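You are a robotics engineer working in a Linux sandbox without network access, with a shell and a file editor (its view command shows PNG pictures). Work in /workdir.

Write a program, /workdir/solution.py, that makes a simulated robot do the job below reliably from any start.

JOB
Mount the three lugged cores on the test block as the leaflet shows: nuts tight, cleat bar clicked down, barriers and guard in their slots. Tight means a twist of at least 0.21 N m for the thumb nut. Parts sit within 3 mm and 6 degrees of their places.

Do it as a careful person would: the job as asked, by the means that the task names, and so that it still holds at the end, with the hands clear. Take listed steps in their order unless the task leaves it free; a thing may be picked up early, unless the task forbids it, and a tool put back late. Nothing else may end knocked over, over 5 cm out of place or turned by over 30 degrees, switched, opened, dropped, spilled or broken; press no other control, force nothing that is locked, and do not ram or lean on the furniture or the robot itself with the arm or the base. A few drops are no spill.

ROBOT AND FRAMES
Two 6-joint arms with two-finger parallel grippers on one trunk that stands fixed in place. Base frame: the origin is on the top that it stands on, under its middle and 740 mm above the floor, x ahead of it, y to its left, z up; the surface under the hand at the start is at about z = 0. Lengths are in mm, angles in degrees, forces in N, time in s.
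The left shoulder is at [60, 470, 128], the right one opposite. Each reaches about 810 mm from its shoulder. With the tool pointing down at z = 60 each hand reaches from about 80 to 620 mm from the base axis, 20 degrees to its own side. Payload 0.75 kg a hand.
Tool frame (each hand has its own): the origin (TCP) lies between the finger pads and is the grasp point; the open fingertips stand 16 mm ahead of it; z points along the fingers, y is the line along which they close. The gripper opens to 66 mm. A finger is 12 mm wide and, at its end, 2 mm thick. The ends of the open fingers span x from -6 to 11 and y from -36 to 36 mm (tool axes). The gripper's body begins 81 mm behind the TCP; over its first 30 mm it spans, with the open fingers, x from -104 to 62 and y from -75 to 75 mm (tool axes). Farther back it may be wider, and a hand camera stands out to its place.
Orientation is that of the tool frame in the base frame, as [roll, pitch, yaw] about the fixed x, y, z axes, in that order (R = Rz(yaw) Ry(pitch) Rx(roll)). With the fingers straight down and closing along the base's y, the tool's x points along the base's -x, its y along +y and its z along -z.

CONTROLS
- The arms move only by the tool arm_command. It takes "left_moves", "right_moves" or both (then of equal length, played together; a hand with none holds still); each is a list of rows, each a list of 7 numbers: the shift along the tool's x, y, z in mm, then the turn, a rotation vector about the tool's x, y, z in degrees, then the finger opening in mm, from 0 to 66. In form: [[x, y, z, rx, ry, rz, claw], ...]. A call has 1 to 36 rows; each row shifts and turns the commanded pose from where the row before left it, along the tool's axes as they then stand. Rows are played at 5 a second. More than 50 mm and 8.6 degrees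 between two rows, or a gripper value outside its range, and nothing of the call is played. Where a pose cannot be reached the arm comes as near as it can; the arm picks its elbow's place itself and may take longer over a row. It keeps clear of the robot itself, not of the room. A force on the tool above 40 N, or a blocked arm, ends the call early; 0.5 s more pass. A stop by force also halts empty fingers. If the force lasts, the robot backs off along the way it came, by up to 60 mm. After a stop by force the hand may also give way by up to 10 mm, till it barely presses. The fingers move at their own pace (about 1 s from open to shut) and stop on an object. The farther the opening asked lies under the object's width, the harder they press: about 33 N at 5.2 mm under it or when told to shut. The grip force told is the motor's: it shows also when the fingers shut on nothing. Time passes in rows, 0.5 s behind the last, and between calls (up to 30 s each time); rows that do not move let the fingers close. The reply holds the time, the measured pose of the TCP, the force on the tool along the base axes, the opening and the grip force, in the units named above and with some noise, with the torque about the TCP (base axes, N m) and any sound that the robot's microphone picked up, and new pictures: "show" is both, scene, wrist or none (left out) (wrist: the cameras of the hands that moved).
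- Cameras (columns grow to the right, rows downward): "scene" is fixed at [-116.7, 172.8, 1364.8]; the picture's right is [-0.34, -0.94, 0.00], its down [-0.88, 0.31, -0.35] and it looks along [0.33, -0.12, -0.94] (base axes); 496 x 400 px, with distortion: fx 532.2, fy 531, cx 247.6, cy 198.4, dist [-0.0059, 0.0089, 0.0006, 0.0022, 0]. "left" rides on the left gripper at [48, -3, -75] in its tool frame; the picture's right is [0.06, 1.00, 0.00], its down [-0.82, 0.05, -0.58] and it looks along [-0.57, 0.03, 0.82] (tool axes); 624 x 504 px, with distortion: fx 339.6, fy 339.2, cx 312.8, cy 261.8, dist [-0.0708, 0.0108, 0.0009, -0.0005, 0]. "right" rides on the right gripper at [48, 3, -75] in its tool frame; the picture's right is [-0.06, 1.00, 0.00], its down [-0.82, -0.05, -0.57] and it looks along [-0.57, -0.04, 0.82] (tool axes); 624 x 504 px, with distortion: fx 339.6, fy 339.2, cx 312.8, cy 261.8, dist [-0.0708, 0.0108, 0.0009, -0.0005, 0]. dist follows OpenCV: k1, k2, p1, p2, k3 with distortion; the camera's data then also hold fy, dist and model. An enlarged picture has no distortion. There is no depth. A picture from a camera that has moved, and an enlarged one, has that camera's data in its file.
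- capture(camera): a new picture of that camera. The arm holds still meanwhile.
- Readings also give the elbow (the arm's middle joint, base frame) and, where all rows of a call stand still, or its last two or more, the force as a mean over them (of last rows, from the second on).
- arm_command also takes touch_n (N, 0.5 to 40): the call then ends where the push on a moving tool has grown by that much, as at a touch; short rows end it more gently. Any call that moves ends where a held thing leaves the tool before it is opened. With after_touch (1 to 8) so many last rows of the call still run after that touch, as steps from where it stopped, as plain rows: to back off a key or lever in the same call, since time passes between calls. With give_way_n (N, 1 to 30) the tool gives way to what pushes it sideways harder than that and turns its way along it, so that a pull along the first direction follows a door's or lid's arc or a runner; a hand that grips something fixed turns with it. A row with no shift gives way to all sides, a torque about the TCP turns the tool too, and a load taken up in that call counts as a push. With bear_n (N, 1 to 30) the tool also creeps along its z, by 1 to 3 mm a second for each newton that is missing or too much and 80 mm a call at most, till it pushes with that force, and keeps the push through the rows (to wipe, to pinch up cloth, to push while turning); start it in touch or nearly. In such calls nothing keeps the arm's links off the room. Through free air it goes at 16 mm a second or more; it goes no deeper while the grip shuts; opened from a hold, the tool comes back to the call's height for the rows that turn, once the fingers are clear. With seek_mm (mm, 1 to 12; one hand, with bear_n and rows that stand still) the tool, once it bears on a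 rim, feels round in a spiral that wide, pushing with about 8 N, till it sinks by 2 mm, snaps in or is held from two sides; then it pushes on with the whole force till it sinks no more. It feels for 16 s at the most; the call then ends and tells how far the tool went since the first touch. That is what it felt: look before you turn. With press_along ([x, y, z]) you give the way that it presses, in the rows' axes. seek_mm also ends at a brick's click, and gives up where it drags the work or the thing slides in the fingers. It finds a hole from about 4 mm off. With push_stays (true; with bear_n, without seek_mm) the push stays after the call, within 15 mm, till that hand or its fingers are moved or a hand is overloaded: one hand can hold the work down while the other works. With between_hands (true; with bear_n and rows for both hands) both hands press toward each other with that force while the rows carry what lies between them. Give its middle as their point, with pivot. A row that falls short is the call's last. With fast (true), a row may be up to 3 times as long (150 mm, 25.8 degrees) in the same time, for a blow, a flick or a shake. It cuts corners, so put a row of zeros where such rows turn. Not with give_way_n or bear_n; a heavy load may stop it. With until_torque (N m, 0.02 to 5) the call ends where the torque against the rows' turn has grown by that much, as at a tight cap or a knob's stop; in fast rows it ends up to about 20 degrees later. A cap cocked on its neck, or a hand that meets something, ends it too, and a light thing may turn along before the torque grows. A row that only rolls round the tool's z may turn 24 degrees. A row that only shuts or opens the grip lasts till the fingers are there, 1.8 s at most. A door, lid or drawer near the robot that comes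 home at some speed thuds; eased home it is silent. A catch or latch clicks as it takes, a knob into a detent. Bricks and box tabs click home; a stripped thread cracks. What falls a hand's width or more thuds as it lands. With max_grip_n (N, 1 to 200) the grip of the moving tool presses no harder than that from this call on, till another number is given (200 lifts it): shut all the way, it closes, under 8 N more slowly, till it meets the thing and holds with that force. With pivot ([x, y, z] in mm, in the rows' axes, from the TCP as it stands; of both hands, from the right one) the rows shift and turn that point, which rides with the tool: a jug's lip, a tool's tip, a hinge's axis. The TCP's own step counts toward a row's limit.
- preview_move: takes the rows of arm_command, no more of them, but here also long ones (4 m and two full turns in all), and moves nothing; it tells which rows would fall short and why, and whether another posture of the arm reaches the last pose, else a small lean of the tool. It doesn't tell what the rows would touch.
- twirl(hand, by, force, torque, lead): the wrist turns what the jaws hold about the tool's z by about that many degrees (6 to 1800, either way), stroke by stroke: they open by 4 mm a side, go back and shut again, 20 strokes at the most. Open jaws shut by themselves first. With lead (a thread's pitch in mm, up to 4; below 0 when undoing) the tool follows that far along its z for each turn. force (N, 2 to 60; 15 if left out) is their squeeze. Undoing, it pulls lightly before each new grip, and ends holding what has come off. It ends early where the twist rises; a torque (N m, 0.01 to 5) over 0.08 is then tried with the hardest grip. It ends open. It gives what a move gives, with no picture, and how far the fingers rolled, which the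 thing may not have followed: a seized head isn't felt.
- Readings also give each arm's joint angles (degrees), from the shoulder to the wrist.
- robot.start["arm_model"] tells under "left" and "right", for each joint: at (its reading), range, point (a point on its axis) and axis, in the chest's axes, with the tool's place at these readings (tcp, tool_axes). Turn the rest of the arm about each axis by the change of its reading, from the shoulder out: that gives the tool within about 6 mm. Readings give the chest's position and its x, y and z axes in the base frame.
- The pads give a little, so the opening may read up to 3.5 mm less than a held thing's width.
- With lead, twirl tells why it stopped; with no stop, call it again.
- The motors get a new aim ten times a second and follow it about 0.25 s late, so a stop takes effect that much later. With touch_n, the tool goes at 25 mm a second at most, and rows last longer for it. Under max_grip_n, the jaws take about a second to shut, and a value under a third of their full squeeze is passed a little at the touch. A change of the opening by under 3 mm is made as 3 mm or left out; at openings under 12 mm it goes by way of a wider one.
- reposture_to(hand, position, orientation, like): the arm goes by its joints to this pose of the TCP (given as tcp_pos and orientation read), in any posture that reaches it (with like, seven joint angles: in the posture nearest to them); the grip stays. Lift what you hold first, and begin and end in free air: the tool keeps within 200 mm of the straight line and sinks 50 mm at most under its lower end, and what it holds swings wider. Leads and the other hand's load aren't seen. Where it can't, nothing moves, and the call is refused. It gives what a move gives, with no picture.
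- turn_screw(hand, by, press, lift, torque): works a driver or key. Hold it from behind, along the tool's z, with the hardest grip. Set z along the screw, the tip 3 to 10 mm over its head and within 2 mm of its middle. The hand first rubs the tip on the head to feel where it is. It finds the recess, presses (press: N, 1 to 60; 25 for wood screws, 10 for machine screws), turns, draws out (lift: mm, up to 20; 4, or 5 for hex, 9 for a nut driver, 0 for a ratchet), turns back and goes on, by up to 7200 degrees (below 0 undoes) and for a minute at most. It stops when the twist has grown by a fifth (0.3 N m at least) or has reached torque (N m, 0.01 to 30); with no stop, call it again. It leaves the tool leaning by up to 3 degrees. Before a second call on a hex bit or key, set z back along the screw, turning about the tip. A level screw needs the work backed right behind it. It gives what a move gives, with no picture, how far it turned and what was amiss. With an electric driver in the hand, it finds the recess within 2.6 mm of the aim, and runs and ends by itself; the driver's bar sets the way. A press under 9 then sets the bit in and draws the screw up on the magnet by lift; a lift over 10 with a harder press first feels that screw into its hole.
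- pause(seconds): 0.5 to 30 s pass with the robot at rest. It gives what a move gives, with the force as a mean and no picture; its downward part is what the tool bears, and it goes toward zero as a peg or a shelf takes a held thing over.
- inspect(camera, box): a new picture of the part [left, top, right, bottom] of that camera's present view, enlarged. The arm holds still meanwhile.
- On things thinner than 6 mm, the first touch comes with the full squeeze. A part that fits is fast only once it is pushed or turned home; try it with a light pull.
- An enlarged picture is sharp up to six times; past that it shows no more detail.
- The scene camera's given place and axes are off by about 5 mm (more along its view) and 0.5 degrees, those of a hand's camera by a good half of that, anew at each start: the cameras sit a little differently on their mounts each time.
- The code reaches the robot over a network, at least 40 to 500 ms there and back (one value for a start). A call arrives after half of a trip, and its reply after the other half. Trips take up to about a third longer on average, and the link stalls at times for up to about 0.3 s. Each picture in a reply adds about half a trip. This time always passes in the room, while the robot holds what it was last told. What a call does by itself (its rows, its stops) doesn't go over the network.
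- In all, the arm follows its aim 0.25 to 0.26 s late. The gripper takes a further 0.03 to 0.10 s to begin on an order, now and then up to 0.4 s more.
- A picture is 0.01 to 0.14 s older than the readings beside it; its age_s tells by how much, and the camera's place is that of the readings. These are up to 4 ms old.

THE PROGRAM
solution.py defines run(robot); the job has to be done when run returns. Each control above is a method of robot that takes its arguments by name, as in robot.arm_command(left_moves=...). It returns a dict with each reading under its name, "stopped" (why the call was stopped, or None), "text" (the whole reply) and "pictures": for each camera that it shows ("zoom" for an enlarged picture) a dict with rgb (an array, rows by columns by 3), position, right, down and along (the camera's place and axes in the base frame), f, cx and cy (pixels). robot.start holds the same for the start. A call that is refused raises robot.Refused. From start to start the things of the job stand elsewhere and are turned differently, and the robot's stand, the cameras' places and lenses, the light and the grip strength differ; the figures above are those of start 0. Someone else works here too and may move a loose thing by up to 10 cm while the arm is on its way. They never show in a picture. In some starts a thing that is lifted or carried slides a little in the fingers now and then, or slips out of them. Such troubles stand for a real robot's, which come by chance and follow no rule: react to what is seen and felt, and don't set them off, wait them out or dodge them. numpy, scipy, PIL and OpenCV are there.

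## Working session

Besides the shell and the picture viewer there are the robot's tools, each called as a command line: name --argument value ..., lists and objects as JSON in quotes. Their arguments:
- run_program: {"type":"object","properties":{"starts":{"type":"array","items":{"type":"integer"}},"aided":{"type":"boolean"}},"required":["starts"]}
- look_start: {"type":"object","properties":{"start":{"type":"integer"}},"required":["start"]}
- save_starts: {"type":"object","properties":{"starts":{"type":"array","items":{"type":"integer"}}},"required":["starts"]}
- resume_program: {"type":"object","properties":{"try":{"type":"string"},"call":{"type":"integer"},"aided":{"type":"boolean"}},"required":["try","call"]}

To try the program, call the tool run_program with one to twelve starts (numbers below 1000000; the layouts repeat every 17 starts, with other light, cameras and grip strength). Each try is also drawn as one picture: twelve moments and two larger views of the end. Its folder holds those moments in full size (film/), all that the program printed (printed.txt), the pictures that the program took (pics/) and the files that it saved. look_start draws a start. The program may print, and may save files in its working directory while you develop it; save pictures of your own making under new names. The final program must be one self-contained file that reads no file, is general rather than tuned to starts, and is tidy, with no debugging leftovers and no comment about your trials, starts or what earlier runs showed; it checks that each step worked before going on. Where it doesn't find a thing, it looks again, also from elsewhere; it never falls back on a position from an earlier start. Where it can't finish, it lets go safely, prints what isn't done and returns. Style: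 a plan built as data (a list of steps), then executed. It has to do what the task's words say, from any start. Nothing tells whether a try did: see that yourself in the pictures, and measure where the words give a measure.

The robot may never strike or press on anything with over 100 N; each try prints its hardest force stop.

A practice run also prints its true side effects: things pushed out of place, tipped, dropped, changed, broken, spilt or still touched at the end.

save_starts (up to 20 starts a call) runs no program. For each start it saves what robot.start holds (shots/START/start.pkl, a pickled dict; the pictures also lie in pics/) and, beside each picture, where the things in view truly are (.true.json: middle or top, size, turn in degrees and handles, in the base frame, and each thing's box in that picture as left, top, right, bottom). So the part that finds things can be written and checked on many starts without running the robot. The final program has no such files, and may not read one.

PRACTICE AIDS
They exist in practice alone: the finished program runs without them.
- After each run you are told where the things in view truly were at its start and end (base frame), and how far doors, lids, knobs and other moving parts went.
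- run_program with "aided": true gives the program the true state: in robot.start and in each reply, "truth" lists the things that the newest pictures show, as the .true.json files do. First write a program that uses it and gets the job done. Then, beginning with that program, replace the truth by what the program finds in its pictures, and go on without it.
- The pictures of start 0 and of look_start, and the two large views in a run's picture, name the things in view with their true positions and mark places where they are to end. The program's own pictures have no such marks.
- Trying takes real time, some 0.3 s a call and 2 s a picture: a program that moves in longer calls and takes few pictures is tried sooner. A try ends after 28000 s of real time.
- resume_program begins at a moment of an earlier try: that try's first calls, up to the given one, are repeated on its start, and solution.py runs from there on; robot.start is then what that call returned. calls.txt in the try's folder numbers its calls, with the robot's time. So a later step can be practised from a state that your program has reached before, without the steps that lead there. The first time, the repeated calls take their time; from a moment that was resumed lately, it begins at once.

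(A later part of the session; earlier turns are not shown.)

```bash
cd /workdir; cat src/a_geometry.py src/b_vision.py
```

```text
"""Mounts three lugged cores on the test block, as the leaflet shows.

The block is found from above and then serves as the target on which both arms and their cameras
are calibrated. Parts are found by colour and located by fitting edge models to the pictures.
PLAN lists the leaflet's steps; each is fetched, fitted and checked before the next one begins.
Lengths are in mm, angles in degrees, and poses are 4 x 4 matrices.
"""
import itertools
from dataclasses import dataclass, field
from functools import cache, cached_property

import cv2
import numpy as np
from scipy.optimize import least_squares
from scipy.spatial.transform import Rotation

# ------------------------------------------------------------------------------------- geometry

X, Y, Z = np.eye(3)
NONE = np.zeros(3)


def unit(v):
    v = np.asarray(v, float)
    return v / np.maximum(np.linalg.norm(v, axis=-1, keepdims=True), 1e-9)


def grid(*axes):
    """All combinations of the values along each axis, as rows."""
    return np.stack(np.meshgrid(*axes, indexing="ij"), -1).reshape(-1, len(axes)).astype(float)


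def corners_of(boxes):
    return np.array([grid(*np.transpose(box)) for box in boxes])


def shift(x=0.0, y=0.0, z=0.0):
    pose = np.eye(4)
    pose[:3, 3] = x, y, z
    return pose


def turn(axis, degrees):
    """Rotation about the x, y or z axis (0, 1, 2)."""
    i, j = (axis + 1) % 3, (axis + 2) % 3
    c, s = np.cos(np.radians(degrees)), np.sin(np.radians(degrees))
    pose = np.eye(4)
    pose[i, i], pose[i, j], pose[j, i], pose[j, j] = c, -s, s, c
    return pose


def level(x, y, z, yaw):
    return shift(x, y, z) @ turn(2, yaw)


def inverse(pose):
    out = np.eye(4)
    out[:3, :3] = pose[:3, :3].T
    out[:3, 3] = -pose[:3, :3].T @ pose[:3, 3]
    return out


def apply(pose, points):
    return np.asarray(points, float) @ pose[:3, :3].T + pose[:3, 3]


def to_pose(twist):
    """Pose from a shift and a rotation vector."""
    pose = shift(*twist[:3])
    pose[:3, :3] = cv2.Rodrigues(np.radians(np.asarray(twist[3:], float)))[0]
    return pose


def to_twist(pose):
    return np.r_[pose[:3, 3], Rotation.from_matrix(pose[:3, :3]).as_rotvec(degrees=True)]


def between(a, b):
    """Shift and turn from pose a to pose b, along a's axes."""
    return to_twist(inverse(a) @ b)


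def gap(a, b):
    """Distance and angle between two poses."""
    twist = between(a, b)
    return np.linalg.norm(twist[:3]), np.linalg.norm(twist[3:])


def yaw_of(pose):
    return np.degrees(np.arctan2(pose[1, 0] - pose[0, 1], pose[0, 0] + pose[1, 1]))


def tilt_of(pose):
    return np.degrees(np.arccos(np.clip(pose[2, 2], -1, 1)))


def wrap(degrees, period=360.0):
    return (degrees + period / 2) % period - period / 2


def sureness(mm, degrees):
    """Information matrix of a pose that is known to within so many mm and degrees."""
    return np.diag(1 / np.r_[np.broadcast_to(mm, 3), np.broadcast_to(degrees, 3)] ** 2)


# ----------------------------------------------------------------------------------- kinematics

UPPER_ARM = np.array([59.55, 0.0, 300.0])
FOREARM = 300.0
HAND_LENGTH = 199.8
JOINT_RANGE = np.array([[-76.3, -70, 22, -120, 8, -172], [63, 67, 165, 120, 123, 172]])


def arm_frames(shoulder, joints):
    """Frames at the shoulder (two), elbow, wrist (two) and TCP; joint i turns frame i."""
    waist = shift(*shoulder) @ turn(2, joints[0])
    upper = waist @ turn(1, joints[1])
    elbow = upper @ shift(*UPPER_ARM) @ turn(1, joints[2])
    roll = elbow @ shift(z=FOREARM) @ turn(2, joints[3])
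    wrist = roll @ turn(1, joints[4])
    return waist, upper, elbow, roll, wrist, wrist @ turn(2, joints[5]) @ shift(z=HAND_LENGTH)


def arm_jacobian(frames, point):
    """Shift of a point of the tool, and the tool's turn, for one degree of each joint."""
    axes = np.array([frame[:3, k] for frame, k in zip(frames, (2, 1, 1, 2, 1, 2))])
    levers = point - np.array([frame[:3, 3] for frame in frames])
    return np.c_[np.cross(axes, levers) * np.pi / 180, axes].T


def wrist_jacobian(joints):
    """Shift of the wrist for one degree of each of the three big joints."""
    frames = arm_frames(NONE, joints)
    return arm_jacobian(frames, frames[4][:3, 3])[:3, :3]


def arm_loads(joints):
    """The torque, in N m, that the arm's own weight puts on each joint."""
    frames, loads = arm_frames(NONE, joints), np.zeros(6)
    for link, kg, middle in ((1, 0.8, UPPER_ARM / 2), (2, 0.65, FOREARM / 2 * Z), (4, 1.0, 82 * Z)):
        rise = arm_jacobian(frames, apply(frames[link], middle))[2, :link + 1] * 0.18 / np.pi
        loads[:link + 1] -= 9.8 * kg * rise
    return loads


def arm_joints(shoulder, pose):
    """Joint angles, elbow up, that bring the TCP to the pose; None if it is too far away."""
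    wrist = pose[:3, 3] - HAND_LENGTH * pose[:3, 2] - shoulder
    upper, bend = np.linalg.norm(UPPER_ARM), np.arctan2(UPPER_ARM[0], UPPER_ARM[2])
    cosine = (wrist @ wrist - upper ** 2 - FOREARM ** 2) / (2 * upper * FOREARM)
    if abs(cosine) > 1:
        return None
    elbow = np.arccos(cosine)
    lean = (np.arctan2(np.hypot(*wrist[:2]), wrist[2])
            - np.arctan2(FOREARM * np.sin(elbow), upper + FOREARM * cosine))
    arm = np.degrees([np.arctan2(wrist[1], wrist[0]), lean - bend, elbow + bend])
    rest = (turn(2, arm[0]) @ turn(1, arm[1] + arm[2])).T @ pose
    return np.r_[arm, np.degrees([np.arctan2(rest[1, 2], rest[0, 2]),
                                  np.arccos(np.clip(rest[2, 2], -1, 1)),
                                  np.arctan2(rest[2, 1], -rest[2, 0])])]


# ------------------------------------------------------------------------------------- pictures

def ramp(values, zero, one):
    return np.clip((values - zero) / (one - zero), 0, 1)


class Picture:
    """A picture with its lens and the camera's pose in the base frame."""

    def __init__(self, data, table=None):
        self.table = table
        self.image = np.asarray(data["rgb"], np.float32)
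        self.height, self.width = self.image.shape[:2]
        self.focal = np.array([data["f"], data.get("fy", data["f"])], float)
        self.centre = np.array([data["cx"], data["cy"]], float)
        self.distortion = np.asarray(data.get("dist", np.zeros(5)), float)
        left, _, right = np.linalg.svd(np.array([data["right"], data["down"], data["along"]]).T)
        self.pose = shift(*data["position"])
        self.pose[:3, :3] = left @ right
        self.hidden = np.zeros((self.height, self.width), np.uint8)

    def project(self, points):
        """Pixels of points given in the camera's frame."""
        depth = np.maximum(points[..., 2], 1.0)
        x, y = np.clip(points[..., 0] / depth, -1.6, 1.6), np.clip(points[..., 1] / depth, -1.6, 1.6)
        k1, k2, p1, p2, k3 = self.distortion
        r2 = x * x + y * y
        scale = 1 + r2 * (k1 + r2 * (k2 + r2 * k3))
        bent = np.stack([x * scale + 2 * p1 * x * y + p2 * (r2 + 2 * x * x),
                         y * scale + p1 * (r2 + 2 * y * y) + 2 * p2 * x * y], -1)
        return bent * self.focal + self.centre

    def pixels(self, points):
        """Pixels of points given in the base frame."""
        return self.project(apply(inverse(self.pose), points))

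    def shows(self, pixels, margin=3):
        u, v = np.round(pixels[..., 0]).astype(int), np.round(pixels[..., 1]).astype(int)
        inside = (u >= margin) & (u < self.width - margin) & (v >= margin) & (v < self.height - margin)
        return inside & (self.hidden[v.clip(0, self.height - 1), u.clip(0, self.width - 1)] == 0)

    def colours(self, pixels):
        grid = pixels.astype(np.float32)
        return cv2.remap(self.image, grid[..., 0], grid[..., 1], cv2.INTER_LINEAR,
                         borderMode=cv2.BORDER_REPLICATE)

    def hide(self, bodies):
        """Marks convex bodies, given by their corners in the base frame, as hiding the view."""
        for corners in apply(inverse(self.pose), bodies):
            if corners[:, 2].min() > 10:
                hull = cv2.convexHull(np.round(self.project(corners)).astype(np.int32))
                cv2.fillConvexPoly(self.hidden, hull, 1)

    def table_colour(self):
        """The commonest of the bright colours where the table is in view."""
        pixels = self.pixels(grid(np.arange(60, 480, 6), np.arange(-450, 450, 6), [0]))
        colours = self.colours(pixels[self.shows(pixels)][None])[0]
        return np.median(colours[colours[:, 1] > 0.65 * np.percentile(colours[:, 1], 90)], axis=0)

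    @cached_property
    def paints(self):
        """For each paint, how much each pixel looks like it, judged against the table's colour."""
        r, g, b = np.log(cv2.GaussianBlur(self.image, (0, 0), 0.6) / self.table + 0.04).transpose(2, 0, 1)
        red, blue, light = r - g, b - g, (r + g + b) / 3
        green = ramp(red, -0.08, -0.22) * ramp(blue, 0.25, 0.1)
        wood = ramp(red, 0.03, 0.09) * ramp(red, 0.36, 0.26) * ramp(blue, -0.45, -0.3) * ramp(light, -0.05, -0.15)
        return {"red": ramp(red, 0.3, 0.6) * ramp(r, -0.7, -0.45),
                "yellow": ramp(0.4 * light - blue, 0.07, 0.2) * ramp(red, 0.55, 0.4) * ramp(red, -0.25, -0.1),
                "blue": ramp(blue, 0.25, 0.45) * ramp(red, -0.08, -0.22),
                "green": green, "wood": wood, "wood or green": np.minimum(wood + green, 1),
                "dark": ramp(light, -0.22, -0.42),
                "black": ramp(light, -0.3, -0.55) * ramp(abs(red + 0.05), 0.3, 0.17) * ramp(blue, -0.2, -0.05),
                "white": ramp(blue, 0.025, 0.075) * ramp(light, -0.45, -0.25) * ramp(abs(red), 0.3, 0.2)}


# ---------------------------------------------------------------------------------- edge models

BRIGHT, DARK, EITHER = np.ones(3), -np.ones(3), NONE


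class Shape:
    """Points along the visible edges of a rigid thing, and boxes that fill it, in its own frame.

    Each point has a tangent, an outward direction, the colour step expected from outside to
    inside, and the normals of the two faces that meet there. An outline point counts where just
    one of these faces is seen, any other point where both are. A point with a radius stands for
    the outline of a tube round it.
    """

    def __init__(self, skin=0.0):
        self.skin = skin
        self.table = np.zeros((0, 20))
        self.boxes = np.zeros((0, 2, 3))
        self.spots = []

    def add(self, points, tangent, out, step, faces, outline=False, radius=0.0):
        columns = [np.broadcast_to(v, points.shape) for v in (points, tangent, out, unit(step), *faces)]
        extra = np.broadcast_to([float(outline), radius], (len(points), 2))
        self.table = np.vstack([self.table, np.hstack(columns + [extra])])

    def line(self, a, b, count, out, step, faces=(Z, Z), outline=False, radius=0.0):
        a, b = np.array(a, float), np.array(b, float)
        points = a + (b - a) * np.linspace(0, 1, count + 2)[1:-1, None]
        self.add(points, unit(b - a), out, step, faces, outline, radius)

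    def rectangle(self, centre, half, counts, step, outline=False):
        for along, across in ((0, 1), (1, 0)):
            for sign in (-1, 1):
                out, reach = sign * np.eye(3)[across], half[along] * np.eye(3)[along]
                middle = np.array(centre) + half[across] * out
                self.line(middle - reach, middle + reach, counts[along], out, step,
                          (Z, out if outline else Z), outline)

    def ring(self, centre, radius, count, step, axis=Z, slopes=(0, 0), outline=False):
        """A circle where two faces meet, whose normals lean outward from the axis by so many degrees."""
        first = unit(np.cross(axis, (0.3, 0.5, 0.8)))
        angles = np.linspace(0, 2 * np.pi, count, endpoint=False)[:, None]
        radial = np.cos(angles) * first + np.sin(angles) * np.cross(axis, first)
        faces = [np.cos(slope) * axis + np.sin(slope) * radial for slope in np.radians(slopes)]
        self.add(np.array(centre) + radius * radial, np.cross(axis, radial), sum(faces) if outline else radial,
                 step, faces, outline)

    def tube(self, a, b, radius, count, step):
        self.line(a, b, count, NONE, step, (NONE, NONE), radius=radius)
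        self.line(b, a, count, NONE, step, (NONE, NONE), radius=radius)

    def slab(self, low, high, counts, step, chamfer=0.0):
        """The outline of a box with chamfered edges, with so many points along x, y and z."""
        middle, half, axes = np.add(low, high) / 2, np.subtract(high, low) / 2, np.eye(3)
        for along, first, second in itertools.permutations(range(3)):
            for a, b in itertools.product((-1, 1), repeat=2):
                face, other = a * axes[first], b * axes[second]
                centre = middle + half[first] * face + (half[second] - chamfer) * other
                reach = (half[along] - chamfer) * axes[along]
                self.line(centre - reach, centre + reach, counts[along], face + other, step,
                          (face, unit(face + other)), True)
        self.fill(np.add(low, chamfer), np.subtract(high, chamfer))

    def fill(self, low, high):
        self.boxes = np.concatenate([self.boxes, [[low, high]]])

    @property
    def bulk(self):
        """Boxes that take in the whole thing."""
        return self.boxes + [[-self.skin], [self.skin]]

    @property
    def outer_box(self):
        return np.array([[self.bulk.min((0, 1)), self.bulk.max((0, 1))]])

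    def paint(self, paint, weight, xs, ys, z):
        """Spots that show a paint, or with a weight below zero, that don't."""
        points = grid(xs, ys, [z])
        self.spots += [(paint, weight / len(points), point) for point in points]

    def edges(self, eye):
        """Edge points, their outward directions and which of them face an eye."""
        points, tangent, out, _, first, second = np.split(self.table[:, :18], 6, axis=1)
        outline, radius = self.table[:, 18] > 0, self.table[:, 19:]
        ray = points - eye
        across = ray - tangent * np.sum(ray * tangent, 1, keepdims=True)
        sine = np.minimum(radius / np.linalg.norm(across, axis=1, keepdims=True), 0.9)
        side = unit(np.cross(tangent, ray)) * np.sqrt(1 - sine ** 2) - unit(across) * sine
        a, b = -np.sum(unit(ray) * first, 1), -np.sum(unit(ray) * second, 1)
        facing = np.where(outline, a * b < 0, np.minimum(a, b) > 0.12) | (radius[:, 0] > 0)
        return points + radius * side, np.where(radius > 0, side, out), facing

    def covers(self, eye, points, grow):
        """Which points lie behind this thing, as seen from an eye."""
        ray = eye - points
        length = np.linalg.norm(ray, axis=1)
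        ray = unit(ray) + 1e-9
        a = (self.boxes[:, None, 0] - grow - points) / ray
        b = (self.boxes[:, None, 1] + grow - points) / ray
        enter, leave = np.minimum(a, b).max(2), np.maximum(a, b).min(2)
        return ((leave > np.maximum(enter, 1.5)) & (enter < length)).any(0)


@dataclass
class Fit:
    """A pose fitted to pictures: how many edge points were in view, and how many were met."""
    pose: np.ndarray
    seen: int = 0
    met: int = 0
    information: np.ndarray = None

    @property
    def share(self):
        return self.met / max(self.seen, 1)

    def pixels_from(self, pose):
        """About how many pixels the edges lie from where another pose has them."""
        twist = between(pose, self.pose)
        return 0.8 * np.sqrt(twist @ self.information @ twist / max(self.met, 1))


def seen_from(information, frame):
    """The information about a thing's pose, from what is known along the axes of a frame on it."""
    axes, to_frame = frame[:3, :3].T, np.zeros((6, 6))
    to_frame[:3, :3] = to_frame[3:, 3:] = axes
    to_frame[:3, 3:] = axes @ np.cross(np.eye(3), frame[:3, 3]).T * np.pi / 180
    return to_frame.T @ information @ to_frame


def edges_in_view(shape, pose, picture, others=()):
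    """Rows, points, pixels and pixel normals of the shape's edge points that a picture shows."""
    to_camera = inverse(picture.pose) @ pose
    eye = inverse(to_camera)[:3, 3]
    points, out, facing = shape.edges(eye)
    rows = np.flatnonzero(facing)
    seen = apply(to_camera, points[rows])
    rows = rows[(seen[:, 2] > 15) & picture.shows(picture.project(seen))]
    rows = rows[~shape.covers(eye, points[rows], -0.3)]
    for other, place in others:
        there = inverse(place)
        rows = rows[~other.covers(apply(there, picture.pose[:3, 3]), apply(there @ pose, points[rows]), 1.0)]
    points = points[rows]
    pixels, ahead, outside = (picture.project(apply(to_camera, points + 0.1 * d))
                              for d in (NONE, shape.table[rows, 3:6], out[rows]))
    normals = unit(ahead - pixels)[:, ::-1] * (1, -1)
    normals *= np.where(np.sum(normals * (outside - pixels), 1) < 0, -1, 1)[:, None]
    return rows, points, pixels, normals


def nearest_steps(picture, pixels, normals, steps, reach):
    """Offset along each normal to the likeliest colour step of the expected kind, and its strength."""
    offsets = np.arange(-reach - 1.5, reach + 1.6, 0.5)
    line = pixels[:, None] + offsets[:, None] * normals[:, None]
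    aside = (normals[:, ::-1] * (1, -1))[:, None]
    profile = sum(picture.colours(line + k * aside) for k in (-1, 0, 1)) / 3
    change, offsets = profile[:, :-4] - profile[:, 4:], offsets[2:-2]
    height = np.where(steps.any(1)[:, None], np.sum(change * steps[:, None], 2), np.linalg.norm(change, axis=2))
    strength = height / (np.linalg.norm(profile[:, :-4] + profile[:, 4:], axis=2) / 2 + 60)
    peak = np.zeros(height.shape, bool)
    peak[:, 1:-1] = (height[:, 1:-1] >= height[:, :-2]) & (height[:, 1:-1] > height[:, 2:])
    merit = np.sqrt(np.where(peak & (strength > 0.04), strength, 0)) * np.exp(-0.5 * (offsets / reach) ** 2)
    i, j = np.arange(len(pixels)), merit.argmax(1).clip(1, len(offsets) - 2)
    before, top, after = height[i, j - 1], height[i, j], height[i, j + 1]
    fine = np.clip(0.5 * (before - after) / np.minimum(before - 2 * top + after, -1e-6), -1, 1)
    return offsets[j] + 0.5 * fine, np.where(merit[i, j] > 0, strength[i, j], 0)


def edge_jacobian(picture, to_camera, points, normals):
    """Pixels along the normals for each mm and degree that the thing moves along its own axes."""
    seen = apply(to_camera, points)
    pixels = picture.project(seen)
    slope = np.stack([np.sum((picture.project(seen + 0.01 * axis) - pixels) * normals, 1) / 0.01
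                      for axis in to_camera[:3, :3].T], 1)
    return pixels, np.c_[slope, np.cross(points, slope) * np.pi / 180]


def fit_shape(shape, pictures, guess, prior, reaches=(8, 5, 3, 2), others=(), start=None):
    """Moves a shape from a guess, which is as sure as the prior, onto the edges in the pictures."""
    pose = guess if start is None else start
    for reach in reaches:
        matches = []
        for picture in pictures:
            rows, points, pixels, normals = edges_in_view(shape, pose, picture, others)
            if len(rows):
                offsets, strength = nearest_steps(picture, pixels, normals, shape.table[rows, 9:12], reach)
                matches.append((picture, points, pixels + offsets[:, None] * normals, normals, strength))
        if not matches:
            return Fit(pose)
        strength = np.concatenate([match[4] for match in matches])
        for limit in np.geomspace(1.5 * reach, max(reach / 2.5, 1.1), 3):
            errors, slopes = [], []
            for picture, points, targets, normals, _ in matches:
                pixels, slope = edge_jacobian(picture, inverse(picture.pose) @ pose, points, normals)
                errors.append(np.sum((targets - pixels) * normals, 1))
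                slopes.append(slope)
            errors, slopes = np.concatenate(errors), np.concatenate(slopes)
            weights = (np.minimum(strength / 0.12, 1) * np.maximum(1 - (errors / limit) ** 2, 0) ** 2
                       / max(0.8, limit / 2.5) ** 2)
            information = slopes.T @ (slopes * weights[:, None])
            pull = slopes.T @ (weights * errors) - prior @ between(guess, pose)
            pose = pose @ to_pose(np.linalg.solve(information + prior, pull))
    return Fit(pose, len(errors), int(np.sum((strength > 0) & (abs(errors) < 1.1))), information)



# --------------------------------------------------------------------------------- colour search

def paint_scores(shape, picture, low, high, step, yaws, z):
    """Scores of a level shape at each yaw and place of a grid, and how much of it is in view."""
    border = int(max(np.hypot(*point[:2]) for _, _, point in shape.spots) / step) + 2
    counts = np.round(np.subtract(high, low) / step).astype(int) + 1
    xs, ys = (low[k] + step * np.arange(-border, counts[k] + border) for k in (0, 1))
    layers = {}
    for paint, height in {(paint, point[2]) for paint, _, point in shape.spots}:
        pixels = picture.pixels(grid(xs, ys, [z + height])).reshape(len(xs), len(ys), 2).astype(np.float32)
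        shown = picture.shows(pixels).astype(np.float32)
        layers[paint, height] = np.stack([cv2.remap(picture.paints[paint].astype(np.float32), pixels, None,
                                                    cv2.INTER_LINEAR) * shown, shown])
    sums = np.zeros((len(yaws), 2, *counts), np.float32)
    for total, yaw in zip(sums, yaws):
        places = apply(turn(2, yaw), [point for _, _, point in shape.spots])[:, :2]
        for (paint, weight, point), (i, j) in zip(shape.spots, np.round(places / step).astype(int) + border):
            layer = layers[paint, point[2]][:, i:i + counts[0], j:j + counts[1]]
            total += np.float32([weight, max(weight, 0)])[:, None, None] * layer
    return sums[:, 0], sums[:, 1]


def find_shape(shape, picture, low, high, step, yaws, z=0.0, count=1):
    """The likeliest level poses of a shape between two corners, each with its score, best first."""
    def rate(*area):
        score, shown = paint_scores(shape, picture, *area, z)
        return score / (0.3 + 0.7 * np.maximum(shown, 0.3))

    scores, found = rate(low, high, step, yaws), []
    for _ in range(count):
        k, i, j = np.unravel_index(scores.argmax(), scores.shape)
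        corner, fine_yaws = np.add(low, (step * (i - 1), step * (j - 1))), yaws[k] + np.arange(-4, 5)
        fine = rate(corner, corner + 2 * step, step / 3, fine_yaws)
        fine = cv2.blur(fine.transpose(1, 2, 0), (3, 3)).transpose(2, 0, 1) - 1e-4 * abs(np.arange(-4, 5))[:, None, None]
        m, a, b = np.unravel_index(fine.argmax(), fine.shape)
        found.append((float(fine.max()), level(*corner + np.multiply((a, b), step / 3), z, fine_yaws[m])))
        near = int(26 / step)
        scores[:, max(i - near, 0):i + near + 1, max(j - near, 0):j + near + 1] = -1
    return sorted(found, key=lambda item: -item[0])
```

```bash
cd /workdir; cat src/c_shapes.py src/d_hand.py
```

```text
# --------------------------------------------------------------------------------------- things

STEP_TO = {"red": (2, -1, -1), "yellow": (1, 0.8, -1.8), "blue": (-1, -0.4, 1.4),
           "brass": (1, 0.2, -1.55), "green": (-1, 1, 0), "wood": (0.4, -1, -0.6)}
PHASES = {"red": -75.0, "yellow": 0.0, "blue": 75.0}
STUD_Y, STUD_TOP, SEAT_Z = 45.0, 46.0, 32.0
SADDLE_Y, SADDLE_TOP, PIN_X, PIN_TOP = -60.0, 50.0, 37.5, 61.5
INNER_SLOT, OUTER_SLOT, SLOT_FLOOR, SLOT_TOP = 37.5, 112.5, 12.0, 26.0
LUG_HOLE, LUG_THICKNESS, HOLDER_SLOT = 63.0, 4.0, 30.0


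def block_shape():
    """The test block: x along the row of studs, y toward the studs, z up from the table."""
    shape = Shape(1)
    shape.rectangle((0, 0, 9.7), (130, 94.95), (24, 18), DARK)
    shape.fill((-130, -95, 0), (130, 95, 9))
    for (paint, x), step in zip(PHASES.items(), ((120, 15, 17), (130, 120, 0), (-20, 20, 92))):
        shape.rectangle((x, -22, 12.55), (14.15, 14.15), (7, 7), step)
        shape.ring((x, STUD_Y, 31.7), 11.8, 24, (1, 0.5, -1.5))
        shape.ring((x, STUD_Y, 45.5), 2.85, 10, BRIGHT)
        shape.fill((x - 3.5, STUD_Y - 3.5, 0), (x + 3.5, STUD_Y + 3.5, 44))
        shape.fill((x - 11, STUD_Y - 11, 0), (x + 11, STUD_Y + 11, 29))
        shape.paint(paint, 0.12, (x - 7, x + 7), (-28, -16), 12)
        shape.paint("yellow", 0.05, (x - 6, x + 6), (STUD_Y,), SEAT_Z)
    for side in (-1, 1):
        for x in (side * INNER_SLOT, side * OUTER_SLOT):
            shape.rectangle((x, STUD_Y, SLOT_TOP), (6.3, 39.2), (2, 14), BRIGHT)
            shape.rectangle((x, STUD_Y, SLOT_TOP), (4.1, 37.15), (2, 14), DARK)
            shape.fill((x - 6, STUD_Y - 39, 0), (x + 6, STUD_Y + 39, SLOT_TOP - 1))
        shape.ring((side * PIN_X, SADDLE_Y, 61.2), 2.5, 12, BRIGHT)
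        shape.fill((side * PIN_X - 3, SADDLE_Y - 3, 0), (side * PIN_X + 3, SADDLE_Y + 3, 60))
        for x, half, count in ((side * 37.5, 25.4, 12), (side * 94.9, 7.8, 4)):
            shape.rectangle((x, SADDLE_Y, 50.35), (half, 9.1), (count, 4), BRIGHT)
            shape.fill((x - half, SADDLE_Y - 9, 0), (x + half, SADDLE_Y + 9, SADDLE_TOP - 1))
    shape.paint("dark", 0.3, (-120, -50, 50, 120), (-88, -25, -3), 12)
    shape.paint("dark", 0.19, (-95, -56, -19, 19, 56, 95), (88,), 12)
    shape.paint("dark", -0.25, (-141, 141), (-70, 0, 70), 12)
    shape.paint("dark", -0.25, (-100, 0, 100), (-106, 106), 12)
    return shape


def core_shape(paint):
    """A core: y toward the lug, z up from its underside."""
    shape, step = Shape(2.5), STEP_TO[paint]
    shape.tube((0, -75, 9), (0, 10.5, 9), 8.85, 24, step)
    shape.ring((0, -75, 9), 8.3, 24, step, -Y, (0, 90), outline=True)
    shape.ring((0, 10.5, 9), 8.3, 24, step, Y, (0, 90), outline=True)
    shape.ring((0, 10.5, 9), 8.3, 24, step, Y, (0, 90))
    shape.rectangle((0, 60.2, 3.5), (10.6, 14.3), (6, 8), EITHER)
    shape.ring((0, LUG_HOLE, 3.5), 5.0, 16, DARK)
    shape.fill((-6, -74, 3), (6, 40, 15))
    shape.fill((-10, 46, 0), (10, 74, 2.5))
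    shape.paint(paint, 0.85, (-3, 3), np.linspace(-69, 5, 5), 12)
    shape.paint(paint, -0.6, (-15, 15), (-65, -32, 0), 12)
    shape.paint(paint, -0.6, (0,), (-83, -90, 19, 28), 12)
    shape.paint("white", 0.15, (-7, 7), (51, 70), 4)
    return shape


def nut_shape():
    shape, step = Shape(3), STEP_TO["brass"]
    shape.ring((0, 0, 18), 13.2, 40, step, Z, (0, 45), outline=True)
    shape.ring((0, 0, 16.8), 14.4, 40, step, Z, (45, 90), outline=True)
    shape.ring((0, 0, 6.4), 14.4, 40, step, -Z, (0, 90), outline=True)
    shape.tube((0, 0, 6.4), (0, 0, 16.8), 14.4, 5, step)
    shape.ring((0, 0, 17.8), 4.9, 16, DARK)
    shape.fill((-10, -10, 0), (10, 10, 16))
    for angle in np.radians(np.arange(0, 360, 45)):
        shape.paint("yellow", 1 / 8, (10 * np.cos(angle),), (10 * np.sin(angle),), 16)
        shape.paint("yellow", -2 / 8, (23 * np.cos(angle),), (23 * np.sin(angle),), 12)
    return shape


def bar_shape():
    """The cleat bar: x along it."""
    shape = Shape(1)
    shape.slab((-104.7, -11, 0.5), (104.7, 11, 11), (40, 4, 0), DARK)
    shape.rectangle((0, 0, 24), (20, 6), (10, 3), BRIGHT)
    shape.fill((-21, -7, 5), (21, 7, 22))
    for side in (-1, 1):
        shape.ring((side * PIN_X, 0, 11), 5.5, 16, DARK)
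        shape.line((-104, side * 11, 11), (104, side * 11, 11), 40, side * Y, BRIGHT, (Z, side * Y))
    shape.paint("black", 1, np.linspace(-98, 98, 8), (-5, 5), 8)
    shape.paint("black", -0.8, np.linspace(-90, 90, 5), (-20, 20), 8)
    shape.paint("black", -0.5, (-114, 114), (0,), 8)
    return shape


def barrier_shape():
    """A barrier: x across it, z up from its foot, which a slot may hide."""
    shape = Shape(0.5)
    shape.slab((-1.9, -34.8, 0), (1.9, 34.8, 59.8), (1, 16, 14), STEP_TO["green"], 0.4)
    shape.table = shape.table[shape.table[:, 2] > 1]
    shape.rectangle((0, 0, 60), (1.35, 34.4), (0, 8), BRIGHT)
    for z in (58, 45, 30):
        shape.paint("green", 1 / 3, (0,), np.linspace(-30, 30, 5), z)
    return shape


def guard_shape():
    """The guard: x from leg to leg, z up from its feet."""
    shape = Shape(2)
    shape.slab((-25, -8, 70), (25, 8, 94), (16, 10, 8), DARK, 3)
    for side in (-1, 1):
        shape.rectangle((0, side * 31, 70.2), (112, 3), (20, 0), STEP_TO["yellow"])
        shape.fill((side * OUTER_SLOT - 2, -35, 0), (side * OUTER_SLOT + 2, 35, 66))
    shape.fill((-114, -35, 66), (114, 35, 68))
    shape.paint("yellow", 0.7, np.linspace(-106, 106, 6), (-31, 31), 70)
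    shape.paint("yellow", -0.5, np.linspace(-90, 90, 3), (-43, -19, 19, 43), 70)
    shape.paint("yellow", -0.2, (-120, 120), (-31, 31), 70)
    shape.paint("black", 0.3, (-18, 0, 18), (-3, 3), 85)
    shape.paint("black", -0.2, (-42, 42), (0,), 85)
    return shape


def holder_shape():
    """The barriers' holder: its slots lie across x."""
    shape = Shape(1)
    shape.slab((-60, -45, 0), (60, 45, 12), (24, 18, 0), STEP_TO["wood"], 0.5)
    for x in (-HOLDER_SLOT, HOLDER_SLOT):
        shape.rectangle((x, 0, SLOT_TOP), (4.1, 37.15), (2, 10), DARK)
        shape.fill((x - 6, -39, 0), (x + 6, 39, SLOT_TOP - 1))
    shape.paint("wood or green", 0.9, (-52, -8, 8, 52), (-37, -12, 12, 37), 12)
    shape.paint("green", 0.2, (-HOLDER_SLOT, HOLDER_SLOT), (-28, -10, 10, 28), 66)
    shape.paint("wood", -0.6, (-69, 69), (-30, 0, 30), 12)
    shape.paint("wood", -0.6, (-45, 0, 45), (-54, 54), 12)
    return shape


def leaflet_shape():
    """The leaflet on its stand: x along it, its face looking toward -y."""
    shape = Shape()
    for share in (0.02, 0.2, 0.47, 0.8, 0.97):
        y, z = -96 + 150 * share, round(265 * share)
        shape.paint("white", 0.2, np.linspace(-204, 204, 9), (y,), z)
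        shape.paint("white", -0.15, (-222, 222), (y,), z)
    shape.paint("white", -0.4, np.linspace(-180, 180, 5), (-108,), 0)
    shape.paint("white", -0.2, np.linspace(-180, 180, 5), (62,), 278)
    for z in range(0, 265, 38):
        shape.fill((-210, -96 + 150 * z / 265, z), (210, 96, z + 38))
    return shape


FINGER_TIP = 16.0


def finger_corners(opening, side):
    """Along a finger's outline in its camera: the outer edge, the tip and the inner edge."""
    corners = np.array([(14.4, 16.15, -14), (8.8, 1.65, 16), (8.8, 0, 16), (-1.1, 0, 16), (-20.85, 5.4, -39)])
    return (corners + (0, opening / 2, 0)) * (1, side, 1)


def fingers_shape(opening):
    shape = Shape()
    for side in (-1, 1):
        outer, back, front, rear, inner = finger_corners(opening, side)
        shape.line(outer, back, 16, X, DARK, (-Z, -Z))
        shape.line(back, front, 2, X, DARK, (-Z, -Z))
        shape.line(front, rear, 8, -side * Y, DARK, (-Z, -Z))
        shape.line(rear, inner, 24, -side * Y, DARK, (X, X))
    return shape


# ---------------------------------------------------------------------------------------- hands

DOWN = turn(1, 180)
OPEN, LIFT = 66.0, 55.0
SAG = np.array([0, 0.15, 0.14, 0.8, 0.8, 0])
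RUN_UP = np.array([0.9, 0, 1.7])
LINK_BOXES = ([[(-50, -50, -60), (50, 50, 35)]],
              [[(-30, -45, -20), (30, 45, 300)], [(-30, -55, 265), (100, 55, 340)]],
              [[(-25, -45, 0), (25, 45, 200)]],
              [[(-25, -50, -100), (25, 50, 25)]],
              [[(-30, -50, 0), (60, 50, 75)]])


class Trouble(Exception):
    """Something that keeps a step from going on as planned, and how often it is worth putting up with."""

    def __init__(self, text, patience=6):
        super().__init__(text)
        self.patience = patience


def slack_at(joints):
    """By how many degrees friction lets each joint trail its aim."""
    return np.array([0.3, 0.15 + 0.075 * abs(arm_loads(joints)[1]), 0.48, 0.1, 0.08, 0.28])


@cache
def gripper_boxes(opening):
    """Boxes round the gripper's rail, its cameras and slices of the tapering fingers."""
    boxes = [[(-27, -77, -104), (27, 77, -71)], [(-112, -27, -142), (-58, 27, -90)],
             [(-60, -23, -142), (22, 23, -84)], [(22, -11, -98), (65, 11, -70)]]
    for low, high in itertools.pairwise((0, 5, 11, 22, 34, 48, 88)):
        for side in (-1, 1):
            ys = sorted(side * (opening / 2 + y) for y in (0.09 * low, min(2 + 0.48 * high, 31)))
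            boxes.append([(max(-2 - 0.36 * high, -29), ys[0], FINGER_TIP - high),
                          (min(9 + 0.3 * high, 30), ys[1], FINGER_TIP - low)])
    return np.array(boxes, float)


class Hand:
    """One arm with its gripper and camera. Poses and joint angles here are the calibrated ones."""

    def __init__(self, robot, side):
        self.robot, self.side = robot, side
        self.sign = 1 if side == "left" else -1
        self.shoulder = np.array([60.0, 470.0 * self.sign, 128.0])
        self.offsets, self.drag = np.zeros(6), np.zeros(6)
        self.opening, self.held, self.table = OPEN, None, None
        self.read(robot.start)
        self.eye = inverse(self.tool) @ Picture(robot.start["pictures"][side]).pose
        self.table = self.picture(robot.start["pictures"][side]).table_colour()

    def read(self, reply):
        """Takes a reply's readings; the TCP's pose refines the coarsely rounded joint angles."""
        angles = np.array(reply[f"{self.side}_joint angles"], float)[[0, 1, 3, 4, 5, 6]]
        angles[[0, 3, 5]] *= -self.sign
        frames = arm_frames(self.shoulder, angles)
        tool = frames[-1]
        turned = Rotation.from_euler("xyz", reply[f"{self.side}_orientation"], degrees=True)
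        error = np.r_[reply[f"{self.side}_tcp_pos"] - tool[:3, 3],
                      (turned * Rotation.from_matrix(tool[:3, :3].T)).as_rotvec(degrees=True)]
        slope, weights = arm_jacobian(frames, tool[:3, 3]), sureness(0.12, 0.05)
        self.readings = angles + np.linalg.solve(slope.T @ weights @ slope + np.eye(6) / 0.04 ** 2,
                                                 slope.T @ weights @ error)
        self.width = reply[f"{self.side}_grip_width"]
        self.reply = reply

    @property
    def joints(self):
        return self.readings + self.offsets

    @property
    def tool(self):
        return self.pose_at(self.joints)

    @property
    def twist(self):
        """The torque, in N m, that the last joint works against as it rolls forward."""
        return -np.dot(self.reply[f"{self.side}_torque"], self.tool[:3, 2])

    def pose_at(self, joints):
        return arm_frames(self.shoulder, joints)[-1]

    def joints_for(self, pose):
        """Joint angles for a pose of the tool, or None where it is out of reach."""
        joints = arm_joints(self.shoulder, pose)
        return joints if joints is not None and self.leeway(joints) >= 0 else None

    def leeway(self, joints):
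        readings = (joints - self.offsets) * (self.sign, 1, 1, 1, 1, 1)
        return min((readings - JOINT_RANGE[0]).min(), (JOINT_RANGE[1] - readings).min())

    def bodies(self, joints, opening):
        """The arm's boxes, as pairs of a pose and the boxes that ride on it."""
        return list(zip(arm_frames(self.shoulder, joints), map(np.array, (*LINK_BOXES, gripper_boxes(round(opening))))))

    # Moving

    def play(self, rows, **options):
        rows = [[*map(float, row), float(self.opening)] for row in rows]
        width = self.width
        reply = self.robot.arm_command(**{f"{self.side}_moves": rows}, show="none", **options)
        self.read(reply)
        if self.held and self.opening == 0 and (self.width < 1.2 or self.width < width - 6):
            part, self.held, self.drag = self.held[0], None, np.zeros(6)
            raise Trouble(f"the {part.kind.name} slipped out of the fingers")
        return reply

    def aim_for(self, readings, drag):
        """The pose to ask for: past the sag, and past the slack on the side that each joint drags on."""
        return self.pose_at(readings - SAG * arm_loads(readings) + drag * slack_at(readings))

    def follow(self, path, regrip=False, **options):
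        """Runs through a list of joint angles, the fingers moving first if asked; tells if it got there."""
        while len(path):
            before, there, drag, rows = self.readings, self.readings, self.drag, [np.zeros(6)] * regrip
            aim = self.aim_for(there, drag)
            while len(path) and len(rows) < 33:
                step, path = path[0] - self.offsets - there, path[1:]
                moves = (abs(step) > 0.07) | (step * drag > 0)
                there, drag = there + step * moves, np.where(moves, np.sign(step), drag)
                last, aim = aim, self.aim_for(there, drag)
                rows += split_row(inverse(last) @ aim)
            reply = self.play(rows + [np.zeros(6)], **options)
            if reply["stopped"] or "out of reach" in reply["text"]:
                self.drag = np.zeros(6)
                return False
            slack = slack_at(there)
            self.drag = np.where(abs(self.readings - before) > 2 * slack, drag,
                                 np.clip(drag + (there - self.readings) / slack, -1, 1))
        return True

    def line_to(self, pose, step):
        """Joint angles along the straight line to a pose, in steps of so many mm."""
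        start, twist = self.tool, between(self.tool, pose)
        count = int(max(np.linalg.norm(twist[:3]), 4 * np.linalg.norm(twist[3:])) / step) + 1
        path = [arm_joints(self.shoulder, start @ to_pose(twist * k / count)) for k in range(1, count + 1)]
        if any(joints is None or self.leeway(joints) < -4 for joints in path):
            raise Trouble(f"the {self.side} arm can't reach that far")
        return path

    def glide(self, pose, step=8.0, **options):
        return self.follow(self.line_to(pose, step), **options)

    def slide(self, way, run_up=False):
        """Shifts the TCP by a vector without turning the aim, since the robot turns an aim only roughly."""
        before, frames = self.readings, arm_frames(self.shoulder, self.joints)
        slope, slack = wrist_jacobian(self.joints), slack_at(before)[:3]
        shoulder = arm_jacobian(frames, frames[-1][:3, 3])[:3, 1]
        stuck = np.clip(np.linalg.solve(slope - np.outer(shoulder, Y), way)[1],
                        -slack[1] * (1 + self.drag[1]), slack[1] * (1 - self.drag[1]))
        step, count = np.linalg.solve(slope, way + stuck * shoulder), int(np.linalg.norm(way) / 3) + 1
        steps = [step - RUN_UP, NONE, RUN_UP / 2, RUN_UP / 2] if run_up else [step / count] * count
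        to_row = self.aim_for(before, self.drag)[:3, :3].T @ wrist_jacobian(before)
        free = not self.play([np.r_[to_row @ step, NONE] for step in (*steps, NONE)])["stopped"]
        lag = step + run_up * RUN_UP - (self.readings - before)[:3]
        self.drag = free * np.r_[np.clip(self.drag[:3] + lag / slack, -1, 1), self.drag[3:]]
        return free

    def settle(self, pose, point=NONE, within=0.5, degrees=1.0):
        """Brings a point of the tool to its place, each time by the same run-up, so that friction acts alike."""
        slides = None
        for ease in np.linspace(1, 3, 21):
            error = apply(pose, point) - apply(self.tool, point)
            turned = self.tool[:3, :3] @ between(self.tool, pose)[3:] / ease
            if slides is None or np.linalg.norm(turned[:2]) > min(2 * degrees, 1.5) or abs(turned[2]) > degrees:
                goal, back = self.line_to(pose, np.inf)[-1], np.array([0.3, 0.2, 0.6, 0, -0.8, 0.3])
                free, slides = self.follow([goal - back, goal - back, goal - back / 2, goal]), 0
            elif slides and np.linalg.norm(error[:2]) < within * ease and abs(error[2]) < 1.2 * np.sqrt(ease):
                return
            else:
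                free, slides = self.slide(0.6 * error, run_up=True), slides + 1
            if not free:
                break
        raise Trouble(f"the {self.side} arm can't get there")

    def rise(self, mm, step=6.0, **options):
        return self.glide(shift(z=mm) @ self.tool, step, **options)

    def back_off(self, most=LIFT):
        """Goes straight up, by less where the arm doesn't reach that high."""
        for mm in np.arange(most, 0, -5):
            if self.joints_for(shift(z=mm) @ self.tool) is not None:
                return self.rise(mm)

    def lower_to(self, z):
        """Goes straight down to a height, making up once for falling short."""
        free = self.sink(self.tool[2, 3] - z)
        short = self.tool[2, 3] - z
        return self.sink(min(short, 3)) if free and short > 1 else free

    def sink(self, mm):
        return self.slide(-mm * Z)

    def press(self, newtons, **options):
        """Bears straight down."""
        self.drag = np.zeros(6)
        return self.play(np.zeros((15, 6)), bear_n=newtons, press_along=[*map(float, -self.tool[2, :3])], **options)

    def grip(self, opening, **options):
        self.opening = opening
        self.play(np.zeros((3, 6)), **options)

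    # Looking

    def look(self):
        return self.picture(self.robot.capture(camera=self.side)["pictures"][self.side])

    def picture(self, data):
        """A picture of this hand's camera, with the fingers masked."""
        picture = Picture(data, self.table)
        picture.pose = self.tool @ self.eye
        for side in (-1, 1):
            outer, back, front, rear, inner = finger_corners(self.width - 1.2, side) + (0.3, 0, 0.3)
            outline = np.array([back + 1.3 * (outer - back), back, front, rear, rear + 1.4 * (inner - rear)])
            rays = apply(inverse(self.eye), outline)
            rays /= rays[:, 2:]
            rays = np.vstack([(1.5 * side, min(rays[0, 1], -0.1), 1), rays, (rays[-1, 0], 1.2, 1), (1.5 * side, 1.2, 1)])
            rays = np.vstack([np.linspace(a, b, 8) for a, b in itertools.pairwise(rays)])
            cv2.fillPoly(picture.hidden, [np.round(picture.project(100 * rays)).astype(np.int32)], 1)
        return picture


def split_row(move):
    """Rows within the robot's limits that add up to a move."""
    twist = to_twist(move)
    count = int(max(np.linalg.norm(twist[:3]) / 48, np.linalg.norm(twist[3:]) / 8.4)) + 1
    poses = [to_pose(twist * k / count) for k in range(count + 1)]
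    return [between(a, b) for a, b in itertools.pairwise(poses)]
```

```bash
cd /workdir; cat src/e_parts.py src/f_ways.py src/g_calibration.py
```

```text
# ---------------------------------------------------------------------------------------- parts

ROUGH = 5.0


@dataclass(eq=False)
class Grasp:
    """The tool's pose in a part's frame, the part's width there, and how awkward that hold is.

    One that costs ROUGH or more will do to move a part about, but not to fit it.
    """
    pose: np.ndarray
    width: float
    cost: float


def grasps_at(point, yaw, width, pitches, cost=0.0, rolls=(0,), depth=5.0, ahead=3.0):
    """Holds that pinch a point so deep inside the fingertips, with the tool leaning in various ways."""
    return [Grasp(level(*point, yaw) @ DOWN @ turn(0, roll) @ turn(1, pitch)
                  @ shift(-ahead, 0, depth - abs(roll) / 6 - FINGER_TIP), width, cost + abs(pitch) / 25 + ROUGH * bool(roll))
            for pitch in sorted({sign * pitch for pitch in pitches for sign in (-1, 1)}) for roll in rolls]


@dataclass(eq=False)
class Kind:
    """A sort of part.

    period: it looks the same after this turn. least_score, least_share: of a colour match that is
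    worth a closer look, and of its edges that this has to meet. entry: how far above its place it
    meets the block. lead: its point that has to go in first. yaw_play: how exactly it has to be
    turned for that. clear: how far above a grasp the fingertips are clear of it. lookalikes: poses
    relative to it that a colour match may take for it.
    """
    name: str
    shape: Shape
    grasps: list
    period: float
    least_score: float
    least_share: float
    count: int = 1
    entry: float = 0.0
    lead: tuple = (0, 0, 0)
    yaw_play: float = 1.0
    clear: float = 16.0
    lookalikes: tuple = ()

    @property
    def middle(self):
        return self.shape.outer_box[0].mean(0)

    @property
    def yaws(self):
        return np.arange(0, self.period, 6 if self.period > 90 else 90)

    def accepts(self, fit):
        return fit.share > self.least_share and fit.met > 25

    def turns(self, pose):
        return [pose @ turn(2, yaw) for yaw in np.arange(0, 360, self.period)]

    def nearest_turn(self, pose, like):
        """The same placing of the part, described by the frame that is nearest to another."""
        yaw = yaw_of(inverse(pose) @ like)
        return pose @ turn(2, yaw if self is NUT else yaw - wrap(yaw, self.period))


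@dataclass(eq=False)
class Part:
    kind: Kind
    pose: np.ndarray = None
    mounted: bool = False
    doubtful: bool = False
    failed_holds: list = field(default_factory=list)


LEANS = (0, 8, 14, 20, 27, 34, 40, 46, 52)
CORES = {paint: Kind(f"{paint} core", core_shape(paint),
                     [grasp for y, yaw, cost in ((-2, 90, 0), (-2, -90, 2.5), (-32, 90, ROUGH), (-32, -90, ROUGH))
                      for grasp in grasps_at((0, y, 9), yaw, 18, LEANS, cost, rolls=(0, -12, 12))],
                     360, 0.55, 0.75, entry=18, lead=(0, 40, 0), yaw_play=0.6,
                     lookalikes=(level(0, -64.5, 0, 180),))
         for paint in PHASES}
NUT = Kind("thumb nut", nut_shape(), grasps_at((0, 0, 12), 0, 29, LEANS, ahead=1),
           15, 0.55, 0.75, count=3, entry=3, yaw_play=5)
BAR = Kind("cleat bar", bar_shape(), grasps_at((0, 0, 18.5), 0, 16, LEANS, depth=4)
           + grasps_at((0, 0, 18.5), 90, 44, LEANS, cost=2, depth=4), 
           180, 0.6, 0.68, entry=12, yaw_play=0.6, clear=13)
BARRIER = Kind("barrier", barrier_shape(), grasps_at((0, 0, 42), 90, 4, LEANS, depth=9),
               180, 0.3, 0.55, count=2, entry=14, clear=30)
GUARD = Kind("guard", guard_shape(), grasps_at((0, 0, 82), 0, 16, LEANS)
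             + grasps_at((0, 0, 82), 90, 50, LEANS, cost=2), 
             180, 0.55, 0.75, entry=14, yaw_play=0.3, clear=20)
HOLDER = Kind("holder", holder_shape(), [], 180, 0.4, 0.55)
KINDS = (GUARD, HOLDER, BARRIER, BAR, *CORES.values(), NUT)
BLOCK, LEAFLET = block_shape(), leaflet_shape()

WORK_ROOM = np.array([[(-135, -100, 0), (135, 100, 120)]], float)
TABLE_LOW, TABLE_HIGH = (-80, -680), (680, 680)
STAND = np.array([[(-45, -45, 0), (45, 45, 80)], [(-175, -55, 640), (-55, 55, 770)]]
                 + [[(-38 - 0.3 * z, -22, z + 80), (22 - 0.3 * z, 22, z + 140)] for z in range(0, 560, 60)]
                 + [box for y in (-470, 470) for box in ([(-45, y - 105, 0), (165, y + 105, 25)],
                                                         [(-150, y - 55, 0), (130, y + 55, 75)])], float)


# ---------------------------------------------------------------------------------- finding ways

def solids(bodies):
    """Middles, axes and half sizes of all boxes of some bodies, each given as a pose and its boxes."""
    bodies = [(pose, boxes) for pose, boxes in bodies if len(boxes)]
    return (np.vstack([apply(pose, boxes.mean(1)) for pose, boxes in bodies]),
            np.concatenate([np.broadcast_to(pose[:3, :3], (len(boxes), 3, 3)) for pose, boxes in bodies]),
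            np.vstack([(boxes[:, 1] - boxes[:, 0]) / 2 for _, boxes in bodies]))


def clearance(first, second, enough=60.0):
    """The least distance between two sets of boxes, or a little less; below zero where they overlap."""
    (middles, axes, halves), (other_middles, other_axes, other_halves) = first, second
    apart = other_middles - middles[:, None]
    sizes = np.linalg.norm(halves, axis=1)[:, None] + np.linalg.norm(other_halves, axis=1)
    i, j = np.nonzero(np.linalg.norm(apart, axis=2) < sizes + enough)
    cosines = abs(axes[i].transpose(0, 2, 1) @ other_axes[j])
    gaps = np.stack([abs(apart[i, j, None] @ axes[i])[:, 0] - halves[i] - (cosines @ other_halves[j, :, None])[..., 0],
                     abs(apart[i, j, None] @ other_axes[j])[:, 0] - other_halves[j] - (halves[i, None] @ cosines)[:, 0]])
    return (np.linalg.norm(np.maximum(gaps, 0), axis=2) + np.minimum(gaps.max(2), 0)).max(0).min(initial=enough)


@cache
def gripper_corners(opening):
    fingers = [finger_corners(opening, side) for side in (-1, 1)]
    return np.vstack([*fingers, *corners_of(gripper_boxes(opening)[:4] + [[-3], [3]])])


def height_over_table(tool, opening):
    """How far the gripper's lowest corner is above the table."""
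    return apply(tool, gripper_corners(round(opening)))[:, 2].min()


def room_at(hand, joints, obstacles):
    """The clearance of the forearm, the gripper and what it holds, the table included."""
    bodies = hand.bodies(joints, hand.width)[2:]
    tool = bodies[-1][0]
    lowest = height_over_table(tool, hand.width)
    if hand.held:
        part, hold = hand.held
        bodies.append((tool @ hold, part.kind.shape.bulk))
        lowest = min(lowest, apply(tool @ hold, corners_of(part.kind.shape.bulk))[..., 2].min())
    return min(clearance(solids(bodies), obstacles), lowest)


def drawn_in(hand, joints, height, radius):
    """The same posture of the hand, raised to a height and drawn toward the shoulder as needed."""
    pose = hand.pose_at(joints)
    pose[2, 3] = max(pose[2, 3], height)
    outward = turn(2, joints[0])[:3, 0]
    first = max((pose[:3, 3] - hand.shoulder) @ outward - radius, 0)
    for back in np.arange(first, first + 300, 20):
        found = hand.joints_for(shift(*-back * outward) @ pose)
        if found is not None:
            return found
    return joints


def find_way(hand, goal, obstacles):
    """Joint angles along the shortest clear way to a posture, spaced closely where room is tight."""
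    levers, start, ways = np.array([9, 9, 7, 4, 4, 2.2]), hand.joints, []
    for height, radius in itertools.product((0, 110, 150, 190, 240, 300), (900, 450, 350, 270)):
        stops = [start, drawn_in(hand, start, height, radius), drawn_in(hand, goal, height, radius), goal]
        legs = [np.linspace(a, b, int(np.max(abs(b - a) * levers) / 9) + 2)[1:] for a, b in itertools.pairwise(stops)
                if not np.allclose(a, b)]
        ways.append(np.vstack(legs or [goal]))
    ends, best = [room_at(hand, joints, obstacles) for joints in (start, goal)], (-np.inf, None, None)
    for way in sorted(ways, key=len):
        steps = np.arange(len(way))
        need = np.minimum(np.minimum(ends[0] + 1.5 * steps, ends[1] + 1.5 * steps[::-1]) - 1, 28)
        rooms = []
        for joints, wanted in zip(way, need):
            rooms.append(room_at(hand, joints, obstacles))
            if rooms[-1] - wanted <= best[0]:
                break
        else:
            best = (np.min(rooms - need), way, np.array(rooms))
            if best[0] >= 0:
                break
    _, way, rooms = best
    if rooms.min() < min(*ends, 4) - 2:
        raise Trouble(f"the {hand.side} arm has no clear way")
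    speeds = np.minimum(np.clip(rooms / 14, 1, 4), 1 + np.minimum(np.arange(len(way)), np.arange(len(way))[::-1]) / 3)
    times = np.cumsum(1 / speeds)
    ticks = np.linspace(0, times[-1], int(times[-1]) + 1)[1:]
    return np.array([np.interp(ticks, times, angles) for angles in way.T]).T


@dataclass
class Reach:
    """A hand at a part's place: the part's pose, the tool's, and the opening that has room there."""
    cost: float
    place: np.ndarray = None
    tool: np.ndarray = None
    opening: float = OPEN


def rate_reach(hand, grasp, place, obstacles, lift):
    """How well a hand can come straight down to hold a part at a place, and go up again."""
    tool = place @ grasp.pose
    if height_over_table(tool, grasp.width) < 1:
        return Reach(np.inf)
    postures = [hand.joints_for(shift(z=height) @ tool) for height in (0, lift)]
    if any(joints is None for joints in postures):
        return Reach(np.inf)
    leeways = [min(hand.leeway(joints), (170 - abs(joints[5])) / 3) for joints in postures]
    options = []
    for spare, cost in ((22, 0), (14, 0.15), (8, 0.5)):
        opening = min(grasp.width + spare, OPEN)
        arms = [hand.bodies(joints, opening) for joints in postures]
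        room = min(min(clearance(solids(arm[2:]), obstacles), clearance(solids(arm[4:]), solids(arm[:2])) - 22)
                   for arm in arms)
        if room > 0 and height_over_table(tool, opening) > 0.5:
            options.append(Reach(cost + 2 * ramp(room, 14, 0) ** 2 + 2 * ramp(min(leeways), 7, 0) ** 2
                                 + 2.5 * ramp(postures[0][2], 75, 25) ** 2 + abs(postures[0][5]) / 900, place, tool, opening))
        if room > 14 and options:
            break
    return min(options, key=lambda reach: reach.cost, default=Reach(np.inf))


def best_reach(hand, kind, grasp, place, obstacles, lift):
    return min((rate_reach(hand, grasp, turned, obstacles, lift) for turned in kind.turns(place)),
               key=lambda reach: reach.cost)


# ---------------------------------------------------------------------------------- calibration

class Calibration:
    """The block's pose, joint offsets and camera mounts that explain all sightings so far."""

    def __init__(self, hands, block):
        self.hands, self.mounts = hands, [hand.eye for hand in hands]
        self.guess = np.r_[block[:2, 3], yaw_of(block), np.zeros(24)]
        self.spread = np.r_[25, 25, 3, np.tile([1.5, 2, 2, 3, 3, 3, 2.5, 2.5, 2.5, 0.3, 0.3, 0.3], 2)]
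        self.values, self.sightings, self.block = self.guess, [], block

    def add(self, hand, picture, fit, of_block=True):
        """Takes in a fit of the block, or of the hand's own fingers."""
        scatter = np.linalg.inv(fit.information + sureness(50, 20)) + np.linalg.inv(sureness(0.25, 0.08))
        self.sightings.append((self.hands.index(hand), hand.readings if of_block else None,
                               inverse(picture.pose) @ fit.pose, np.linalg.cholesky(np.linalg.inv(scatter)).T))

    def unpack(self, values):
        arms = values[3:].reshape(2, 2, 6)
        eyes = [mount @ to_pose(twist) for mount, twist in zip(self.mounts, arms[:, 1])]
        return level(*values[:2], 0, values[2]), arms[:, 0], eyes

    def misfits(self, values):
        block, offsets, eyes = self.unpack(values)
        errors = [(values - self.guess) / self.spread]
        for i, readings, seen, weights in self.sightings:
            thing = np.eye(4) if readings is None else inverse(self.hands[i].pose_at(readings + offsets[i])) @ block
            errors.append(weights @ between(eyes[i] @ seen, thing))
        return np.concatenate(errors)

    def solve(self):
        self.values = least_squares(self.misfits, self.values, loss="soft_l1", f_scale=2.5,
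                                    x_scale=self.spread, max_nfev=25).x
        self.block, offsets, eyes = self.unpack(self.values)
        for hand, offset, eye in zip(self.hands, offsets, eyes):
            hand.offsets, hand.eye = offset, eye
```

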